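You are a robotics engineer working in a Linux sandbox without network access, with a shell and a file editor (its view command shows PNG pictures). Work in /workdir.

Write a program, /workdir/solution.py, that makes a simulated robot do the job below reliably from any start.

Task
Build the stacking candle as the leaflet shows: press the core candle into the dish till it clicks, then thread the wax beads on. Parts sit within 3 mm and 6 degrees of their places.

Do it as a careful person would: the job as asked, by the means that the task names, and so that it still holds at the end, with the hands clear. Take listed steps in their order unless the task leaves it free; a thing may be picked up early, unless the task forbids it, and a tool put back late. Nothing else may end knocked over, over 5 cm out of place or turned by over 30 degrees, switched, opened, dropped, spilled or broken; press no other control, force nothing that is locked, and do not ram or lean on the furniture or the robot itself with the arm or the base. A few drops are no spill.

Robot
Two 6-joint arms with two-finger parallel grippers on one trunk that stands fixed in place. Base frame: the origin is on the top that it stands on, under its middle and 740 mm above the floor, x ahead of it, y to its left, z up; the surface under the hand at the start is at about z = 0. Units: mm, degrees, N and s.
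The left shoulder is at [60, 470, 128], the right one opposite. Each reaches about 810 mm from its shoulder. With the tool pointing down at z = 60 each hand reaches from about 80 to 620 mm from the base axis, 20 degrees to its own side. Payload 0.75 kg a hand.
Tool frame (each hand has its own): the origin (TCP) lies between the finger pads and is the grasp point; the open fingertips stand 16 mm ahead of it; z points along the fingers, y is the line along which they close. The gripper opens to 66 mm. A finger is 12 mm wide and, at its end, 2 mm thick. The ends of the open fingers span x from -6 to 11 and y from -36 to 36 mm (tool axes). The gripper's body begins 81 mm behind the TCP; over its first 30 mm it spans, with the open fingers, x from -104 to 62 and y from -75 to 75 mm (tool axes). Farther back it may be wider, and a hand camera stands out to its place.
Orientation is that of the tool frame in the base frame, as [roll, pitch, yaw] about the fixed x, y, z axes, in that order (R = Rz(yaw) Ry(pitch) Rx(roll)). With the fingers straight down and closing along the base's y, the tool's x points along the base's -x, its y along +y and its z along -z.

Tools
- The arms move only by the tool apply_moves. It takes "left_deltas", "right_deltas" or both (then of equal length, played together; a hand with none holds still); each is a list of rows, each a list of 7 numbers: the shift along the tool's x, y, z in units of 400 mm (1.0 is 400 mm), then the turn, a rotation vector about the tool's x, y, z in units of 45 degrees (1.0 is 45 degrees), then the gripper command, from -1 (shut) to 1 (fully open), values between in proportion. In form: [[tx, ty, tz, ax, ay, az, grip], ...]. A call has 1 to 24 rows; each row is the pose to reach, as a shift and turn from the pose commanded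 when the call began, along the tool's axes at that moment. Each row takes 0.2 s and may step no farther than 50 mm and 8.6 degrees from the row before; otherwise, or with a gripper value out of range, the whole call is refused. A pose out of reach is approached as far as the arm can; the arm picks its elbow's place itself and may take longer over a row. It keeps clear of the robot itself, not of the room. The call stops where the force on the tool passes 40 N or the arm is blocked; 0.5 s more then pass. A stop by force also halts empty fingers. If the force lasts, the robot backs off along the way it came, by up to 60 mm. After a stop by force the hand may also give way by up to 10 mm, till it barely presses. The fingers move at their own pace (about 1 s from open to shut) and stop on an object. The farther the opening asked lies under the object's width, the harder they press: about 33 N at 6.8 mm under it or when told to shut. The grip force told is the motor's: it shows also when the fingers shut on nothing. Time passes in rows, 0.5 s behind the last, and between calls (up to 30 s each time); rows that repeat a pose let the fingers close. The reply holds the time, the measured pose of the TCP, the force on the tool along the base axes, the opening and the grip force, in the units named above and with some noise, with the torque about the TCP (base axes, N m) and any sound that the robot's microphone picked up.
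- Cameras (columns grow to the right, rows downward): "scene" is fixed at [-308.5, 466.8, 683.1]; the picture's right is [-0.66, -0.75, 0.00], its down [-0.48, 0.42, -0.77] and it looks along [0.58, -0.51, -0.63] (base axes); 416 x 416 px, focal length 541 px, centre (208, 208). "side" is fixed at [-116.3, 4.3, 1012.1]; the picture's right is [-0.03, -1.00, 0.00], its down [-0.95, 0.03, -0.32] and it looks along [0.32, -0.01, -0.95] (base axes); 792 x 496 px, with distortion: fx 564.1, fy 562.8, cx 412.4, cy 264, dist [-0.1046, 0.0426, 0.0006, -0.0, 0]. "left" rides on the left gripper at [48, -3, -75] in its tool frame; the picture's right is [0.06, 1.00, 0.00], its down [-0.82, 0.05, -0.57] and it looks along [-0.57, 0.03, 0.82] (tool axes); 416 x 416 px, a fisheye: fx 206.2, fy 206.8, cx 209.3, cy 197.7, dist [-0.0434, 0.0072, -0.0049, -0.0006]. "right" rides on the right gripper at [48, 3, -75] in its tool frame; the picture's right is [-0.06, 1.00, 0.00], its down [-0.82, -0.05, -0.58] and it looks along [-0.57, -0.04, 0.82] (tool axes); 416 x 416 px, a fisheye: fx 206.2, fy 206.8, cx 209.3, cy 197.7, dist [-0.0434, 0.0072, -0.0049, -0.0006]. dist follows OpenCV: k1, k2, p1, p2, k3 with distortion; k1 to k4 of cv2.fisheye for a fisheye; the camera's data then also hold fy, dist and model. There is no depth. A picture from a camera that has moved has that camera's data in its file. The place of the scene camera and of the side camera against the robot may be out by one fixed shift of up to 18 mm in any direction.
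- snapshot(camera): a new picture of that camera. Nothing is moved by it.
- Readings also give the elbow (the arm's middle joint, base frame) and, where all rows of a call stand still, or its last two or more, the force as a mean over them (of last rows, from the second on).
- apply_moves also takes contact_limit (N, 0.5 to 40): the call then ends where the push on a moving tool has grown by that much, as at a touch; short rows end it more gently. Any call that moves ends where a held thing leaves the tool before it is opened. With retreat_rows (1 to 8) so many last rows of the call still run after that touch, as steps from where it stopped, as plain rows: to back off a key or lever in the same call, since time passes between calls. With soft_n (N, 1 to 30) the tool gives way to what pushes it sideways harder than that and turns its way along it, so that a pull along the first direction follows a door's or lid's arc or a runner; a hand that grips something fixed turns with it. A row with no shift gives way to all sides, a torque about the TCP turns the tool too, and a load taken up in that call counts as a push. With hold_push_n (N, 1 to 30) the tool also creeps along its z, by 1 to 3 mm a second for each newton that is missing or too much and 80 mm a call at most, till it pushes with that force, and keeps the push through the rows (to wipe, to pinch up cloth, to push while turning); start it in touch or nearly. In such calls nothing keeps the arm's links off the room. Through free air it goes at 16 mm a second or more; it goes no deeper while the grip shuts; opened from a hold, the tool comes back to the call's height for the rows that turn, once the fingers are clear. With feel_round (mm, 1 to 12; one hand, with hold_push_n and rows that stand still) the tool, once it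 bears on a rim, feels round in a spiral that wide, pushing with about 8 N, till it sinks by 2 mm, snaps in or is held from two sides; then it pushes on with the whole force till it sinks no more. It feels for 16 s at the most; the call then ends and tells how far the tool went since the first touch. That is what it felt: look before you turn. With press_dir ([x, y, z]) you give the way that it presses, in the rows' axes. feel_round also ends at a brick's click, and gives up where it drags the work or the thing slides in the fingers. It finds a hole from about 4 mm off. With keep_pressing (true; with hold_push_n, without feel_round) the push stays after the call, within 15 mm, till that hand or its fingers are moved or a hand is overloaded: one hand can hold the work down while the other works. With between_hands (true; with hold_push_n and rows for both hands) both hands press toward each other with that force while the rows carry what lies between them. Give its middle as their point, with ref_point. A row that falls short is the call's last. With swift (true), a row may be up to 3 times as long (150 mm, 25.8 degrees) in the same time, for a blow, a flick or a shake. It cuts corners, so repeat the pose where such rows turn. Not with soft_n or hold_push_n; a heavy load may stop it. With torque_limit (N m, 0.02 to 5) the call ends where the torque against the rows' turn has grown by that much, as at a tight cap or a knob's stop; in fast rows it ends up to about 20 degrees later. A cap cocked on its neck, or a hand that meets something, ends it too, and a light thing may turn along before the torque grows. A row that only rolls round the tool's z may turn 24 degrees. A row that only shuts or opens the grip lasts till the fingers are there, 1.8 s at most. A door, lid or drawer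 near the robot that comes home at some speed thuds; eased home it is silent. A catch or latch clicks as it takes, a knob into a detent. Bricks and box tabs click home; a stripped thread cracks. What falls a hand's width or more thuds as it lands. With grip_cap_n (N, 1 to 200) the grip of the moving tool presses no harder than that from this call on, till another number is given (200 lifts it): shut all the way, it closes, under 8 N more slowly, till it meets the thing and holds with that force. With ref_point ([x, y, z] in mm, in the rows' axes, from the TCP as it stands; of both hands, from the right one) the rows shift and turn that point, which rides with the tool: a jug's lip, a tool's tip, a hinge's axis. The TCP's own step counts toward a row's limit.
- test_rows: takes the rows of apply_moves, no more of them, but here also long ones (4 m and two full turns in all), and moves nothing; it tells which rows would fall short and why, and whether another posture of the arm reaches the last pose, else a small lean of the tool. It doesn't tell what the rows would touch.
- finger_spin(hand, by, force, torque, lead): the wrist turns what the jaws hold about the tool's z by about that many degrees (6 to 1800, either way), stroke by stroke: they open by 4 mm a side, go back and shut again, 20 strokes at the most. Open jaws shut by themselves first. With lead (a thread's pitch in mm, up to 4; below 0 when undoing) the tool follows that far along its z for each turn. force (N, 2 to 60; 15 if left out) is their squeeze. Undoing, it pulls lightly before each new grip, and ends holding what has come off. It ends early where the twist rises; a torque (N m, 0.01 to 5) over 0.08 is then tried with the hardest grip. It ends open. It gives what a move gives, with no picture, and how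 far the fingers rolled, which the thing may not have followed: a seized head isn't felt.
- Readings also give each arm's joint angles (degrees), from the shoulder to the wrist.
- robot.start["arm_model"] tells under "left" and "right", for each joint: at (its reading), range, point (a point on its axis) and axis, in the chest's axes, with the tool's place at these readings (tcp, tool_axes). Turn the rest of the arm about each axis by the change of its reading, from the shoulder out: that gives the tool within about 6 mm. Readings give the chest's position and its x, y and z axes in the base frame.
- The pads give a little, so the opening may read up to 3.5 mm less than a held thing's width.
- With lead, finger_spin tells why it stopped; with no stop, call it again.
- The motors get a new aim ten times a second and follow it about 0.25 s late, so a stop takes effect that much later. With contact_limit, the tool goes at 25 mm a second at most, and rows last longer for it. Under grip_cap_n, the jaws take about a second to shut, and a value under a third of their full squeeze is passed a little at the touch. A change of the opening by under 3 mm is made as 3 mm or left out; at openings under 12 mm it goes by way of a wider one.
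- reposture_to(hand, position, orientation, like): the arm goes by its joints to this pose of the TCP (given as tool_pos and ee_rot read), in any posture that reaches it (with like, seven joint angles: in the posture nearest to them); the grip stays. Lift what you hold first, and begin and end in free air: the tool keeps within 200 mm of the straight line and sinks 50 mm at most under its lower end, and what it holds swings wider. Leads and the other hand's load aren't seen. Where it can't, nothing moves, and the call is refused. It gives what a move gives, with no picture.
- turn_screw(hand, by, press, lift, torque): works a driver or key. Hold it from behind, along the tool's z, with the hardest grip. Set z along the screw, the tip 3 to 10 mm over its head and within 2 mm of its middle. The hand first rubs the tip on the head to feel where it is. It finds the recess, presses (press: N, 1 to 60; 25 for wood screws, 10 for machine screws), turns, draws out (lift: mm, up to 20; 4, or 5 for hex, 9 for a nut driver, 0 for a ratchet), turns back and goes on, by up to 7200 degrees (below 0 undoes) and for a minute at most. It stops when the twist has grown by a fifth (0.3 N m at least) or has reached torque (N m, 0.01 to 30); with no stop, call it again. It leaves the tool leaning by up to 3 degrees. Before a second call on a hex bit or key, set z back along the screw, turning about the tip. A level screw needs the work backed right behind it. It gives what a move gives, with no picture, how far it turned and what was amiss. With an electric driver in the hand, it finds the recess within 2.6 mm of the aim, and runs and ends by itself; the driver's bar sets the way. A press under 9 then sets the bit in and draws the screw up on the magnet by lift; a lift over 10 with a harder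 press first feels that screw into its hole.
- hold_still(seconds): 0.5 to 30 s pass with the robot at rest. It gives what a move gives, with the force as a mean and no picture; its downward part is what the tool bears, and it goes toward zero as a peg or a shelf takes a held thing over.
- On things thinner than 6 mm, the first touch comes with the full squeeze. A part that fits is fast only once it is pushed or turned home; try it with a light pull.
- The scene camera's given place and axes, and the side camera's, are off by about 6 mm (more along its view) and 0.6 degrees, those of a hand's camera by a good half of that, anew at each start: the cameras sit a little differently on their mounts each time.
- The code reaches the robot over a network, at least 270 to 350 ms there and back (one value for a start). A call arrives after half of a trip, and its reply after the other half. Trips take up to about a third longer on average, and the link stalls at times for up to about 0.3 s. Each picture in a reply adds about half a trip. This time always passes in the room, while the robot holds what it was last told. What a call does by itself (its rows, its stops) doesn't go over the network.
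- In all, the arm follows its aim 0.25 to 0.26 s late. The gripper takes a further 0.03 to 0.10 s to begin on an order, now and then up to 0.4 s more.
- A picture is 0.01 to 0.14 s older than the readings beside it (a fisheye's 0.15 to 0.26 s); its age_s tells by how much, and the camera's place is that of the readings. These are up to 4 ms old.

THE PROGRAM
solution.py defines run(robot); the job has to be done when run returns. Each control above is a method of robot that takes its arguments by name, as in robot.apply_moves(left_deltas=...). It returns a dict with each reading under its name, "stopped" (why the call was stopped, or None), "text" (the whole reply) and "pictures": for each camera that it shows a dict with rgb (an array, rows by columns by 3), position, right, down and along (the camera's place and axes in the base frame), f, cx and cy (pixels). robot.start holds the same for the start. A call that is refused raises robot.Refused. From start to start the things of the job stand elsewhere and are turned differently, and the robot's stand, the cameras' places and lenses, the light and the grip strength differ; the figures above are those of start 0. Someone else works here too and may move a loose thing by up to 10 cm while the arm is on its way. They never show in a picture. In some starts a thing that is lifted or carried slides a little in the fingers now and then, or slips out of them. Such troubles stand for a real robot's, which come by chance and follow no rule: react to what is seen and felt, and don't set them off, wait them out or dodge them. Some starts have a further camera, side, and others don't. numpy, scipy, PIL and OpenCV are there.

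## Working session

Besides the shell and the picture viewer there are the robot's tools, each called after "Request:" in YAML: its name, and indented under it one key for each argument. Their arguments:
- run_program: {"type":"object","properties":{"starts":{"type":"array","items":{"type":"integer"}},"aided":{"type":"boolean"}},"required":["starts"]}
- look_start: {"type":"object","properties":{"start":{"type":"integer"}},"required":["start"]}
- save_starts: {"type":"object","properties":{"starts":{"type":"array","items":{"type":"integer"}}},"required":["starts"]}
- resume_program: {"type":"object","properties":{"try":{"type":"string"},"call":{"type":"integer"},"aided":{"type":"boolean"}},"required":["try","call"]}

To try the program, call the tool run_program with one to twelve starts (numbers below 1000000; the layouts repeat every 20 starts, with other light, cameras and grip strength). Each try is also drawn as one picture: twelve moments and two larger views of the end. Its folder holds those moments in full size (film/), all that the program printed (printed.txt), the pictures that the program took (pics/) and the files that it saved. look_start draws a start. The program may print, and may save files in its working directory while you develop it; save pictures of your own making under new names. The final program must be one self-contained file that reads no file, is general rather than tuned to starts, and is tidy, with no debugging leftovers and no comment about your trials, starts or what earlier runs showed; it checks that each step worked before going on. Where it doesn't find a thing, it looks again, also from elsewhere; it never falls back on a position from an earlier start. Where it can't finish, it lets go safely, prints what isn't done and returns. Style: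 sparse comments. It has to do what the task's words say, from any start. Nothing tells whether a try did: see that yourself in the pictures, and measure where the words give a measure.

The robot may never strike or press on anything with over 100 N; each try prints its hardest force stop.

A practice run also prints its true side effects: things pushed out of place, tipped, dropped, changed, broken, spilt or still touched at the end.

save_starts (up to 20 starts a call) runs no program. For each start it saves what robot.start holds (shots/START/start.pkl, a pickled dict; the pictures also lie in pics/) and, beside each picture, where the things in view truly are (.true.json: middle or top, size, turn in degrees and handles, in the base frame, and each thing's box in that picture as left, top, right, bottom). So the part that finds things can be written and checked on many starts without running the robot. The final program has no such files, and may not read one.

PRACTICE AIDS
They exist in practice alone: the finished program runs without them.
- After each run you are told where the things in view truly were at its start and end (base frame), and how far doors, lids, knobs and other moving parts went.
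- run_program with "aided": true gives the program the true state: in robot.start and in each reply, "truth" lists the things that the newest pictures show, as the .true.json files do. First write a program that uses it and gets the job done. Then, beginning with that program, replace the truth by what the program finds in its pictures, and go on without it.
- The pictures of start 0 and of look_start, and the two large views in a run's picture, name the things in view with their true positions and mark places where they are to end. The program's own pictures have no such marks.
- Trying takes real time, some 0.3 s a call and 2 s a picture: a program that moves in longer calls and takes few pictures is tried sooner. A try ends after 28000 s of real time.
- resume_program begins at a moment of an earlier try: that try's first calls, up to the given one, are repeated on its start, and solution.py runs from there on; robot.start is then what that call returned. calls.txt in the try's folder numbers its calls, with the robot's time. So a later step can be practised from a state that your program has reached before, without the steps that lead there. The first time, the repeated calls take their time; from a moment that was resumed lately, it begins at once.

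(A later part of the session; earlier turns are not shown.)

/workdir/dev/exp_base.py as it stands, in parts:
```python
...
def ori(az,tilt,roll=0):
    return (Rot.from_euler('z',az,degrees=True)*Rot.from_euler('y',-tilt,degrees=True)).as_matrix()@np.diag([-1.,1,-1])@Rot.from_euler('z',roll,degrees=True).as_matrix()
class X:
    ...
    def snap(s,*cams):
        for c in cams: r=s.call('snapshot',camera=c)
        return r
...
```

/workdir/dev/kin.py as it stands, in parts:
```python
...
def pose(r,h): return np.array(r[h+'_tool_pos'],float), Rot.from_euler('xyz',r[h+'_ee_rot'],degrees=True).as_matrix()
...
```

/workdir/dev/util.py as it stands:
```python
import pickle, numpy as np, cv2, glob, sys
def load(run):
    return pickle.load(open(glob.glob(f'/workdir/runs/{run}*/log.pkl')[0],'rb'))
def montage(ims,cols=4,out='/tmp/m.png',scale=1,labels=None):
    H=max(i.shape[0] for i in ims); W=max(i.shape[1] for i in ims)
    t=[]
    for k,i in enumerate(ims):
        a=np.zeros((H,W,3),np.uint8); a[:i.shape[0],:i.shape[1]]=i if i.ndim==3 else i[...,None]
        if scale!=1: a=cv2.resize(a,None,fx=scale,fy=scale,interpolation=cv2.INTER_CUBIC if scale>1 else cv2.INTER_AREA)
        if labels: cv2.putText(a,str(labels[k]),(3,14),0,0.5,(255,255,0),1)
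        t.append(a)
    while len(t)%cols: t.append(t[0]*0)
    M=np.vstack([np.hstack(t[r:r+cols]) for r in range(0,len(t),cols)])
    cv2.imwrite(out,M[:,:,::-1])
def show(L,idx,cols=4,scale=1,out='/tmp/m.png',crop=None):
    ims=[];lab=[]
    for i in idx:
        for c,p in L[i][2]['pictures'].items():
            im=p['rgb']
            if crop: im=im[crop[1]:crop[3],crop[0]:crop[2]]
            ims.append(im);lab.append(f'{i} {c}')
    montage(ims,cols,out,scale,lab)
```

Request:
run_program:
  starts: [0]
  aided: true

```text
start 0: the program ran to its end; ended at 146 s after 83 calls; force stops 0; side effects: none; picture: runs/006_start0/film.png
truly, at the start (base frame, mm): candle dish middle [296.0, 50.0, 26.0], turned -97.0 degrees; pink fluted bead middle [371.0, -245.0, 20.0], turned -133.0 degrees; yellow hexagon bead middle [252.0, -121.0, 21.0], turned -3.0 degrees; green ball bead middle [170.0, 33.0, 29.0], turned 17.0 degrees; white disc bead middle [162.0, 257.0, 14.0], turned -56.0 degrees; purple square bead middle [207.0, -237.0, 13.0], turned -10.0 degrees; orange disc bead middle [280.0, 248.0, 19.0], turned -170.0 degrees; blue cone bead middle [409.0, -60.0, 25.0], turned -139.0 degrees; core candle middle [381.0, 171.0, 113.0], turned -97.0 degrees; grooved post middle [408.0, -395.0, 81.0], turned -90.0 degrees; grooved post middle [348.0, -395.0, 81.0], turned -90.0 degrees; grooved post middle [288.0, -395.0, 81.0], turned -90.0 degrees; lantern roof middle [368.0, -520.0, 40.0], turned -90.0 degrees; grooved post middle [228.0, -395.0, 81.0], turned -90.0 degrees; beeswax candle middle [233.0, -480.0, 43.0], turned -90.0 degrees; candle cup middle [233.0, -570.0, 24.0], turned -90.0 degrees
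truly, at the end (base frame, mm): candle dish middle [296.0, 50.0, 26.0], turned -97.0 degrees; pink fluted bead middle [371.0, -245.0, 20.0], turned -133.0 degrees; yellow hexagon bead middle [252.0, -121.0, 21.0], turned -3.0 degrees; green ball bead middle [170.0, 33.0, 29.0], turned 17.0 degrees; white disc bead middle [162.0, 257.0, 14.0], turned -56.0 degrees; purple square bead middle [207.0, -237.0, 13.0], turned -10.0 degrees; orange disc bead middle [280.0, 248.0, 19.0], turned -170.0 degrees; blue cone bead middle [409.0, -60.0, 25.0], turned -139.0 degrees; core candle middle [381.0, 171.0, 113.0], turned -97.0 degrees; stacking candle work board middle [296.0, 50.0, 17.0], turned -97.0 degrees; stacking candle leaflet middle [582.0, -20.0, 133.0], turned -90.0 degrees; grooved post middle [288.0, -395.0, 81.0], turned -90.0 degrees; grooved post middle [348.0, -395.0, 81.0], turned -90.0 degrees; grooved post middle [228.0, -395.0, 81.0], turned -90.0 degrees; grooved post middle [408.0, -395.0, 81.0], turned -90.0 degrees
-0.4 -1.8 -1.8] [-0.69 -0.06  0.  ] [0.6, 0.7, 2.6]
65 right [296.  30. 250.] err [  0.1  -1.9 -29.2] [-2.83  1.02  0.06] [-0.1, -0.5, -3.5] [64.7, 20.5, 0.0, 67.5, -0.1, 65.0, -0.4] 66.1 0.1
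   hold 1 [  0.1  -1.9 -26.9] [-2.74  0.98 -0.04] [0.2, -0.2, -3.6]
   hold 1 [  0.3  -2.  -26. ] [-2.65  0.94 -0.04] [1.1, 1.0, -2.6]
68 right [296.  30. 200.] err [  0.4   0.  -11.7] [-1.74  0.52 -0.05] [3.6, 5.8, 2.4] [64.7, 20.2, 0.0, 74.5, -0.1, 57.1, -0.3] 66.1 0.1
69 right [296.  30. 150.] err [-0.7 -1.  -1.2] [-0.65  0.02 -0.05] [0.3, 1.2, 3.4] [64.8, 20.5, 0.0, 82.1, -0.2, 48.0, -0.2] 66.1 0.0
70 right [296.  30. 100.] err [ 0.3 -0.2  0.3] [-0.65  0.02 -0.05] [1.0, 0.8, 2.5] [64.7, 23.4, 0.0, 87.2, -0.2, 40.1, -0.2] 66.1 0.0
71 right [296.  30. 250.] err [ -2.3   6.4 -22.4] [-2.56  0.9   0.06] [0.1, -1.1, -2.2] [65.4, 21.8, 0.0, 64.2, -0.4, 66.7, 0.2] 66.1 0.0
72 right [296.  30. 250.] err [ -2.3   6.5 -21.1] [-2.38  0.81  0.06] [0.4, 0.5, -2.8] [65.4, 21.8, 0.0, 64.1, -0.4, 66.7, 0.2] 66.1 0.1
73 right [296.  30. 250.] err [ -2.1   6.2 -20.4] [-2.45  0.65  0.06] [0.3, 1.4, -2.2] [65.4, 21.7, 0.0, 64.1, -0.5, 66.7, 0.2] 66.1 0.1
74 right [296.  30. 250.] err [ -2.2   6.4 -19.7] [-2.36  0.61  0.06] [1.1, 1.8, -1.1] [65.4, 21.7, 0.0, 64.0, -0.5, 66.8, 0.2] 66.1 0.1
75 right [296.  30. 250.] err [ -2.1   6.3 -19. ] [-2.27  0.57  0.06] [0.7, 2.6, -0.7] [65.4, 21.6, 0.0, 64.0, -0.5, 66.8, 0.2] 66.1 0.1
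76 right [296.  30. 250.] err [ -2.2   6.2 -18.5] [-2.27  0.57  0.06] [1.1, 2.6, -0.2] [65.4, 21.6, 0.0, 64.0, -0.6, 66.8, 0.2] 66.1 0.0
77 right [296.   30.  250.1] err [ -2.3   6.2 -18.2] [-2.27  0.57  0.06] [1.1, 3.2, -1.0] [65.4, 21.6, 0.0, 63.9, -0.6, 66.8, 0.2] 66.1 0.0
78 right [296.   30.  250.2] err [ -2.2   6.  -17.8] [-2.18  0.53  0.06] [1.2, 3.8, -0.4] [65.4, 21.5, 0.0, 63.9, -0.6, 66.8, 0.2] 66.1 0.2
79 right [296.  30. 150.] err [-2.9  0.  -4.8] [-1.13 -0.05  0.1 ] [2.5, 2.6, 2.9] [65.2, 20.9, 0.0, 82.0, -0.6, 48.1, 0.1] 66.1 0.1
80 right [296.  30. 150.] err [-3.3 -0.1 -5.3] [-1.22 -0.01  0.1 ] [0.3, 1.4, 1.8] [65.2, 20.9, 0.0, 82.1, -0.6, 48.1, 0.2] 66.1 0.0
81 right [296.  30. 150.] err [-3.4 -0.2 -5.8] [-1.22 -0.01  0.1 ] [0.5, 0.9, 1.6] [65.2, 20.9, 0.0, 82.2, -0.6, 48.1, 0.2] 66.1 0.1
82 right [296.  30. 150.] err [-3.6 -0.3 -6.2] [-1.31  0.03  0.11] [0.0, 1.1, 1.2] [65.2, 20.9, 0.0, 82.2, -0.6, 48.1, 0.2] 66.1 0.1
83 right [296.  30. 150.] err [-3.7 -0.3 -6.5] [-1.31  0.03  0.21] [0.5, 0.3, 1.2] [65.2, 21.0, 0.0, 82.2, -0.6, 48.0, 0.2] 66.1 0.1
```

```bash
cd /workdir/dev; cat > t2.py <<'EOF'
from util import *; from kin import *
np.set_printoptions(precision=2,suppress=True,linewidth=200,floatmode='fixed',sign=' ')
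L=load(sys.argv[1])
cmd={h:(pose(L[0][2],h)[0],ori(0,0)) for h in ('left','right')}
qp={h:ik(h,*cmd[h]) for h in cmd}; h='right'
for i,(n,k,r) in enumerate(L):
    if n=='apply_moves':
        row=np.array(k[h+'_deltas'][-1]); p0,R0=cmd[h]
        cmd[h]=(p0+R0@row[:3]*400,R0@rot(row[3:6]*45))
    p,R=pose(r,h); q=ik(h,p,R); qc=ik(h,*cmd[h])
    print(i,n[:1],'%5.1f'%r['clock'],np.round(cmd[h][0]).astype(int),'e',np.round(p-cmd[h][0],1).tolist(),'dq',np.round(qc-qp[h],1)[[0,1,2,4]].tolist(),'q-qc',q-qc)
    qp[h]=qc
EOF
python3 t2.py 006
```

```text
0 s   0.0 [ 396 -470  204] e [0.0, 0.0, 0.0] dq [0.0, 0.0, 0.0, 0.0] q-qc [ 0.06  0.39 -0.44 -0.10  0.65 -0.13]
1 a   1.5 [ 395 -470  300] e [0.7, -0.8, 2.0] dq [0.1, 1.1, -19.6, 18.5] q-qc [-0.08  0.37 -0.82 -0.10  0.65 -0.20]
2 a   4.6 [ 280 -100  300] e [-4.3, -2.6, -3.3] dq [59.0, -1.8, 7.3, -35.4] q-qc [ 0.54 -0.12  0.34 -0.51  1.07  1.00]
3 a   6.2 [ 296   30  250] e [-2.4, -5.0, -1.6] dq [5.6, 24.1, -22.2, -1.9] q-qc [ 0.18 -0.58  0.85 -0.54  0.72  0.20]
4 h   7.6 [ 296   30  250] e [-1.9, -3.4, -1.9] dq [0.0, 0.0, 0.0, 0.0] q-qc [ 0.21 -0.20  0.34 -0.56  0.86  0.23]
5 h   8.9 [ 296   30  250] e [-1.9, -3.2, -1.7] dq [0.0, 0.0, 0.0, 0.0] q-qc [ 0.22 -0.23  0.38 -0.56  0.75  0.24]
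6 h  10.8 [ 296   30  250] e [-1.9, -3.0, -1.5] dq [0.0, 0.0, 0.0, 0.0] q-qc [ 0.23 -0.18  0.27 -0.57  0.81  0.25]
7 h  13.6 [ 296   30  250] e [-2.1, -2.5, -1.6] dq [0.0, 0.0, 0.0, 0.0] q-qc [ 0.22 -0.10  0.17 -0.40  0.83  0.09]
8 h  18.4 [ 296   30  250] e [-2.2, -2.2, -1.9] dq [0.0, 0.0, 0.0, 0.0] q-qc [ 0.25 -0.06  0.15 -0.41  0.80  0.12]
9 h  27.3 [ 296   30  250] e [-2.2, -2.0, -2.4] dq [0.0, 0.0, 0.0, 0.0] q-qc [ 0.26  0.05  0.06 -0.42  0.89  0.13]
10 a  28.3 [ 297   30  250] e [-3.2, -2.0, -2.5] dq [-0.1, 0.1, -0.2, 0.1] q-qc [ 0.37 -0.05  0.23 -0.48  0.82  0.25]
11 a  29.5 [ 298   30  250] e [-3.7, -1.4, -3.2] dq [-0.1, 0.1, -0.2, 0.1] q-qc [ 0.46  0.08  0.13 -0.53  0.89  0.35]
12 a  30.5 [ 299   30  250] e [-3.7, -1.3, -3.2] dq [-0.1, 0.1, -0.2, 0.1] q-qc [ 0.51  0.02  0.25 -0.66  0.72  0.62]
13 a  31.6 [ 300   30  250] e [-3.3, -1.5, -4.7] dq [-0.1, 0.1, -0.2, 0.1] q-qc [ 0.45  0.13  0.30 -0.64  0.76  0.56]
14 a  32.6 [ 302   30  250] e [-2.2, -0.7, -4.5] dq [-0.2, 0.2, -0.3, 0.1] q-qc [ 0.33  0.27  0.13 -0.46  0.60  0.38]
15 a  33.7 [ 304   30  250] e [-2.0, -0.5, -4.6] dq [-0.2, 0.2, -0.3, 0.1] q-qc [ 0.31  0.32  0.06 -0.46  0.61  0.36]
16 a  34.7 [ 302   30  250] e [0.0, -0.6, -4.7] dq [0.2, -0.2, 0.3, -0.1] q-qc [ 0.08  0.51 -0.20 -0.34  0.69  0.11]
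17 a  35.8 [ 300   30  250] e [0.7, -0.5, -6.6] dq [0.2, -0.2, 0.3, -0.1] q-qc [ 0.01  0.70 -0.20 -0.30  0.70  0.03]
18 a  36.8 [ 299   30  250] e [-0.6, 0.3, -6.8] dq [0.1, -0.1, 0.2, -0.1] q-qc [ 0.16  0.81 -0.36 -0.26  0.85  0.15]
19 a  37.9 [ 298   30  250] e [0.3, 0.3, -7.1] dq [0.1, -0.1, 0.2, -0.1] q-qc [ 0.05  0.90 -0.43 -0.21  0.83  0.04]
20 a  39.0 [ 297   30  250] e [0.3, 0.9, -7.4] dq [0.1, -0.1, 0.2, -0.1] q-qc [ 0.08  1.02 -0.56 -0.22  0.84  0.07]
21 a  40.0 [ 296   30  250] e [0.7, 0.4, -8.9] dq [0.1, -0.1, 0.2, -0.1] q-qc [ 0.01  1.07 -0.41 -0.18  0.84 -0.01]
22 h  42.9 [ 296   30  250] e [0.5, 0.7, -9.7] dq [0.0, 0.0, 0.0, 0.0] q-qc [ 0.07  1.17 -0.44 -0.27  0.87 -0.01]
23 a  44.0 [ 296   31  250] e [-0.7, 0.0, -9.8] dq [0.1, 0.2, -0.3, 0.1] q-qc [ 0.17  0.90 -0.02 -0.32  0.71  0.10]
24 a  45.0 [ 296   32  250] e [-0.9, -0.6, -9.1] dq [0.1, 0.2, -0.3, 0.1] q-qc [ 0.16  0.69  0.20 -0.31  0.61  0.09]
25 a  46.1 [ 296   33  250] e [-0.9, -1.4, -8.8] dq [0.1, 0.2, -0.3, 0.1] q-qc [ 0.12  0.46  0.53 -0.29  0.41  0.04]
26 a  47.1 [ 296   34  250] e [-0.8, -1.1, -5.8] dq [0.1, 0.2, -0.3, 0.1] q-qc [ 0.12  0.30  0.33 -0.29  0.37  0.04]
27 a  48.2 [ 296   36  250] e [-1.4, -1.3, -5.5] dq [0.1, 0.4, -0.7, 0.2] q-qc [ 0.18  0.20  0.42 -0.31  0.38  0.10]
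28 a  49.2 [ 296   38  250] e [-0.8, -0.9, -4.8] dq [0.1, 0.4, -0.7, 0.2] q-qc [ 0.13  0.36  0.03 -0.29  0.61  0.05]
29 a  50.3 [ 296   36  250] e [-0.8, 1.5, -5.3] dq [-0.1, -0.4, 0.7, -0.2] q-qc [ 0.26  0.87 -0.65 -0.35  0.78  0.19]
30 a  51.3 [ 296   34  250] e [-1.4, 2.2, -9.3] dq [-0.1, -0.4, 0.7, -0.2] q-qc [ 0.36  1.32 -0.76 -0.41  1.05  0.30]
31 a  52.4 [ 296   33  250] e [-1.3, 2.3, -12.7] dq [-0.1, -0.2, 0.3, -0.1] q-qc [ 0.36  1.50 -0.48 -0.41  0.89  0.30]
32 a  53.5 [ 296   32  250] e [-1.5, 2.9, -13.8] dq [-0.1, -0.2, 0.3, -0.1] q-qc [ 0.41  1.65 -0.54 -0.44  0.89  0.36]
33 a  54.5 [ 296   31  250] e [0.3, 3.1, -14.1] dq [-0.1, -0.2, 0.3, -0.1] q-qc [ 0.27  1.94 -0.96 -0.48  1.11  0.24]
34 a  55.6 [ 296   30  250] e [0.1, 2.9, -15.8] dq [-0.1, -0.2, 0.3, -0.1] q-qc [ 0.28  1.99 -0.77 -0.49  1.07  0.26]
35 h  58.4 [ 296   30  250] e [0.2, 2.6, -15.8] dq [0.0, 0.0, 0.0, 0.0] q-qc [ 0.27  1.94 -0.68 -0.54  1.04  0.36]
36 a  59.5 [ 296   30  251] e [0.2, 2.5, -16.7] dq [0.0, 0.0, -0.2, 0.2] q-qc [ 0.27  1.90 -0.44 -0.53  0.85  0.35]
37 a  60.5 [ 296   30  252] e [0.2, 2.5, -17.5] dq [0.0, 0.0, -0.2, 0.2] q-qc [ 0.27  1.87 -0.26 -0.53  0.68  0.35]
38 a  61.6 [ 296   30  253] e [0.1, 2.4, -18.4] dq [0.0, 0.0, -0.2, 0.2] q-qc [ 0.27  1.82  0.00 -0.54  0.48  0.36]
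39 a  62.6 [ 296   30  254] e [0.2, 2.2, -19.3] dq [0.0, 0.0, -0.2, 0.2] q-qc [ 0.21  1.84  0.11 -0.39  0.45  0.24]
40 a  63.7 [ 296   30  256] e [-0.3, 1.9, -19.6] dq [0.0, 0.1, -0.5, 0.4] q-qc [ 0.25  1.78  0.23 -0.41  0.49  0.28]
41 a  64.7 [ 296   30  258] e [-0.3, 1.6, -20.0] dq [0.0, 0.1, -0.5, 0.4] q-qc [ 0.23  1.69  0.45 -0.40  0.36  0.26]
42 a  65.8 [ 296   30  256] e [-0.4, 1.5, -17.0] dq [0.0, -0.1, 0.5, -0.4] q-qc [ 0.24  1.66 -0.06 -0.41  0.79  0.27]
43 a  66.8 [ 296   30  254] e [-0.2, 2.3, -15.1] dq [0.0, -0.1, 0.5, -0.4] q-qc [ 0.26  1.76 -0.50 -0.42  0.95  0.30]
44 a  67.9 [ 296   30  253] e [-0.2, 2.0, -14.8] dq [0.0, -0.0, 0.2, -0.2] q-qc [ 0.24  1.78 -0.63 -0.41  1.15  0.28]
45 a  68.9 [ 296   30  252] e [-0.2, 2.5, -15.0] dq [0.0, -0.0, 0.2, -0.2] q-qc [ 0.27  1.81 -0.61 -0.42  1.00  0.31]
46 a  70.0 [ 296   30  251] e [-0.1, 2.6, -14.2] dq [0.0, -0.0, 0.2, -0.2] q-qc [ 0.26  1.79 -0.69 -0.42  1.00  0.30]
47 a  71.0 [ 296   30  250] e [0.0, 2.3, -14.0] dq [0.0, -0.0, 0.2, -0.2] q-qc [ 0.24  1.74 -0.66 -0.41  1.02  0.28]
48 h  73.9 [ 296   30  250] e [0.0, 2.1, -14.3] dq [0.0, 0.0, 0.0, 0.0] q-qc [ 0.23  1.69 -0.53 -0.40  0.93  0.27]
49 a  75.3 [ 296   30  240] e [0.1, 2.2, -14.9] dq [0.0, -0.2, 2.2, -2.0] q-qc [ 0.22  1.83 -0.66 -0.41  1.02  0.28]
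50 a  76.8 [ 296   30  230] e [0.1, 2.1, -16.4] dq [0.0, -0.1, 2.1, -2.0] q-qc [ 0.21  1.92 -0.54 -0.41  0.92  0.29]
51 a  78.2 [ 296   30  220] e [0.2, 2.0, -16.0] dq [0.0, -0.0, 2.0, -1.9] q-qc [ 0.20  1.90 -0.54 -0.41  0.85  0.28]
52 a  79.7 [ 296   30  210] e [0.3, 1.5, -14.8] dq [0.0, 0.0, 1.9, -1.9] q-qc [ 0.16  1.85 -0.70 -0.40  1.05  0.25]
53 a  81.1 [ 296   30  200] e [-0.6, -0.1, -17.1] dq [0.0, 0.1, 1.8, -1.9] q-qc [ 0.18  1.61  0.08 -0.42  0.61  0.29]
54 a  82.6 [ 296   30  190] e [-1.4, 0.2, -14.1] dq [0.0, 0.2, 1.7, -1.8] q-qc [ 0.26  1.46 -0.21 -0.42  0.84  0.29]
55 a  84.0 [ 296   30  180] e [-1.4, -0.3, -11.0] dq [0.0, 0.2, 1.6, -1.8] q-qc [ 0.24  1.15 -0.23 -0.41  0.88  0.27]
56 a  85.5 [ 296   30  170] e [-1.0, -0.4, -7.1] dq [0.0, 0.3, 1.5, -1.8] q-qc [ 0.18  0.84 -0.39 -0.38  0.94  0.22]
57 a  87.0 [ 296   30  160] e [-0.8, -0.3, -3.0] dq [0.0, 0.3, 1.4, -1.8] q-qc [ 0.17  0.52 -0.56 -0.38  1.03  0.21]
58 a  88.4 [ 296   30  150] e [-0.6, -0.1, 0.1] dq [0.0, 0.4, 1.3, -1.7] q-qc [ 0.15  0.24 -0.59 -0.38  0.95  0.21]
59 a  89.8 [ 296   30  140] e [-0.5, -1.0, 0.4] dq [0.0, 0.5, 1.2, -1.7] q-qc [ 0.09  0.01 -0.27 -0.35  0.75  0.15]
60 a  91.3 [ 296   30  130] e [-0.3, -0.9, 0.4] dq [0.0, 0.5, 1.2, -1.7] q-qc [ 0.12  0.04 -0.31 -0.52  0.77  0.30]
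61 a  92.7 [ 296   30  120] e [-0.6, -1.6, -0.2] dq [0.0, 0.6, 1.1, -1.7] q-qc [ 0.12 -0.08 -0.01 -0.53  0.59  0.32]
62 a  94.2 [ 296   30  110] e [-0.3, -0.4, 0.2] dq [0.0, 0.6, 1.0, -1.6] q-qc [ 0.15  0.16 -0.51 -0.57  0.95  0.38]
63 a  95.7 [ 296   30  100] e [-0.3, -1.4, -0.7] dq [0.0, 0.7, 1.0, -1.6] q-qc [ 0.09  0.01 -0.05 -0.55  0.54  0.33]
64 h  98.5 [ 296   30  100] e [-0.4, -1.8, -1.8] dq [0.0, 0.0, 0.0, 0.0] q-qc [ 0.08  0.06  0.07 -0.55  0.47  0.32]
65 a 100.1 [ 296   30  250] e [0.1, -1.9, -29.2] dq [0.0, -4.0, -22.9, 26.9] q-qc [-0.02  1.33  2.61 -0.24 -0.94 -0.10]
66 h 102.0 [ 296   30  250] e [0.1, -1.9, -26.9] dq [0.0, 0.0, 0.0, 0.0] q-qc [ 0.00  1.28  2.28 -0.30 -0.66  0.03]
67 h 103.8 [ 296   30  250] e [0.3, -2.0, -26.0] dq [0.0, 0.0, 0.0, 0.0] q-qc [-0.02  1.21  2.23 -0.28 -0.65 -0.00]
68 a 108.1 [ 296   30  200] e [0.4, 0.0, -11.7] dq [0.0, -0.2, 9.9, -9.7] q-qc [ 0.07  1.31 -0.34 -0.35  0.83  0.16]
69 a 113.3 [ 296   30  150] e [-0.7, -1.0, -1.2] dq [0.0, 1.4, 7.5, -8.9] q-qc [ 0.14  0.13 -0.16 -0.43  0.63  0.32]
70 a 116.2 [ 296   30  100] e [0.3, -0.2, 0.3] dq [0.0, 2.8, 5.5, -8.3] q-qc [ 0.07  0.23 -0.64 -0.45  1.01  0.32]
71 a 119.8 [ 296   30  250] e [-2.3, 6.4, -22.4] dq [0.0, -4.0, -22.9, 26.9] q-qc [ 0.69  2.68 -0.70 -0.59  0.72  0.66]
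72 a 121.9 [ 296   30  250] e [-2.3, 6.5, -21.1] dq [0.0, 0.0, 0.0, 0.0] q-qc [ 0.69  2.58 -0.72 -0.59  0.64  0.67]
73 a 123.9 [ 296   30  250] e [-2.1, 6.2, -20.4] dq [0.0, 0.0, 0.0, 0.0] q-qc [ 0.72  2.54 -0.80 -0.77  0.76  0.67]
74 a 126.0 [ 296   30  250] e [-2.2, 6.4, -19.7] dq [0.0, 0.0, 0.0, 0.0] q-qc [ 0.74  2.51 -0.86 -0.78  0.75  0.70]
75 a 128.0 [ 296   30  250] e [-2.1, 6.3, -19.0] dq [0.0, 0.0, 0.0, 0.0] q-qc [ 0.73  2.44 -0.85 -0.77  0.71  0.68]
76 a 130.1 [ 296   30  250] e [-2.2, 6.2, -18.5] dq [0.0, 0.0, 0.0, 0.0] q-qc [ 0.73  2.42 -0.91 -0.78  0.79  0.69]
77 a 132.2 [ 296   30  250] e [-2.3, 6.2, -18.2] dq [0.0, 0.0, -0.0, 0.0] q-qc [ 0.74  2.41 -0.96 -0.78  0.85  0.70]
78 a 134.4 [ 296   30  250] e [-2.2, 6.0, -17.8] dq [0.0, 0.0, -0.0, 0.0] q-qc [ 0.72  2.31 -0.85 -0.77  0.73  0.67]
79 a 137.8 [ 296   30  150] e [-2.9, -0.0, -4.8] dq [0.0, 1.2, 17.4, -18.6] q-qc [ 0.51  0.48 -0.14 -0.89  0.66  0.69]
80 a 139.9 [ 296   30  150] e [-3.3, -0.1, -5.3] dq [0.0, 0.0, 0.0, 0.0] q-qc [ 0.55  0.51 -0.12 -0.91  0.71  0.74]
81 a 142.0 [ 296   30  150] e [-3.4, -0.2, -5.8] dq [0.0, 0.0, 0.0, 0.0] q-qc [ 0.56  0.50 -0.01 -0.92  0.61  0.75]
82 a 144.0 [ 296   30  150] e [-3.6, -0.3, -6.2] dq [0.0, 0.0, 0.0, 0.0] q-qc [ 0.58  0.54 -0.02 -0.93  0.68  0.77]
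83 a 146.1 [ 296   30  150] e [-3.7, -0.3, -6.5] dq [0.0, 0.0, 0.0, 0.0] q-qc [ 0.57  0.54  0.03 -0.86  0.63  0.63]
```

```bash
cd /workdir; cat dev/exp_base.py | sed 's/^        print(len(LOG)-1.*$/        pass/' > solution.py; cat >> solution.py <<'EOF'
def main(x):
    rng=np.random.default_rng(0)
    T={t['name'].split()[0]:np.array(t['centre']) for t in x.r['truth'][::-1] if 'bead' in t['name'] or t['name'] in('core candle','candle dish')}
    SH={'left':np.array([60,470.]),'right':np.array([60,-470.])}
    def az(h,p): d=np.array(p[:2])-SH[h]; return np.degrees(np.arctan2(d[1],d[0]))
    def go(h,p,da=0,tilt=0,snap=True,**k):
        x.go(h,p,ori(az(h,p)+da,tilt),hold=2,**k)
        if snap: x.snap(h)
    for h in SH:
        p=x.cmd[h][0].copy(); p[2]=310; x.go(h,p,ori(0,0))
    go('right',[300,-330,310],snap=False); go('left',[300,400,310],snap=False)
    x.snap('scene','side')
    for h,s in (('left',1),('right',-1)):
        for (px,py,pz,da,t) in [(300,280,310,0,0),(180,220,320,-20,0),(330,160,300,45,0),(400,200,300,0,10),(250,80,300,70,0),(250,60,300,-30,0),(290,40,300,0,30),(280,0,300,-25,35),(300,30,300,30,25),(330,-40,290,0,15)]:
            go(h,[px,s*py,pz],s*da,t)
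        for g in (0.4,-0.3,-0.65,-1,1): go(h,[330,-s*40,290],0,15,g=g) if h=='left' or g in(-1,1) else None
        for n,p in T.items():
            if n in('core',): continue
            if n!='candle' and (p[1]>0)!=(s>0): continue
            if np.hypot(*(p-T['core'])[:2])<135 or p[1]<-270 or p[0]>420 or np.hypot(p[0],p[1])<170: continue
            q=p.copy(); q[2]=290
            da=rng.uniform(-25,25)
            go(h,q,da,0,snap=False)
            q[2]=150; go(h,q,da)
            q[2]=p[2]+50; go(h,q,da)
            if abs(p[1])<150 and (s<0 or p[0]<T['core'][0]-130):
                q[2]=p[2]+65; go(h,q,0,25); go(h,q,da,0,snap=False)
            q[2]=290; go(h,q,da,0,snap=False)
        if s>0:
            c=T['core']; go(h,[c[0],c[1],300],0,0,snap=False); go(h,[c[0],c[1],260],0,0); go(h,[c[0],c[1],260],0,30); go(h,[c[0],c[1],310],0,0,snap=False)
        go(h,[300,s*400,310],snap=False)
EOF
```

```text
(no output)
```

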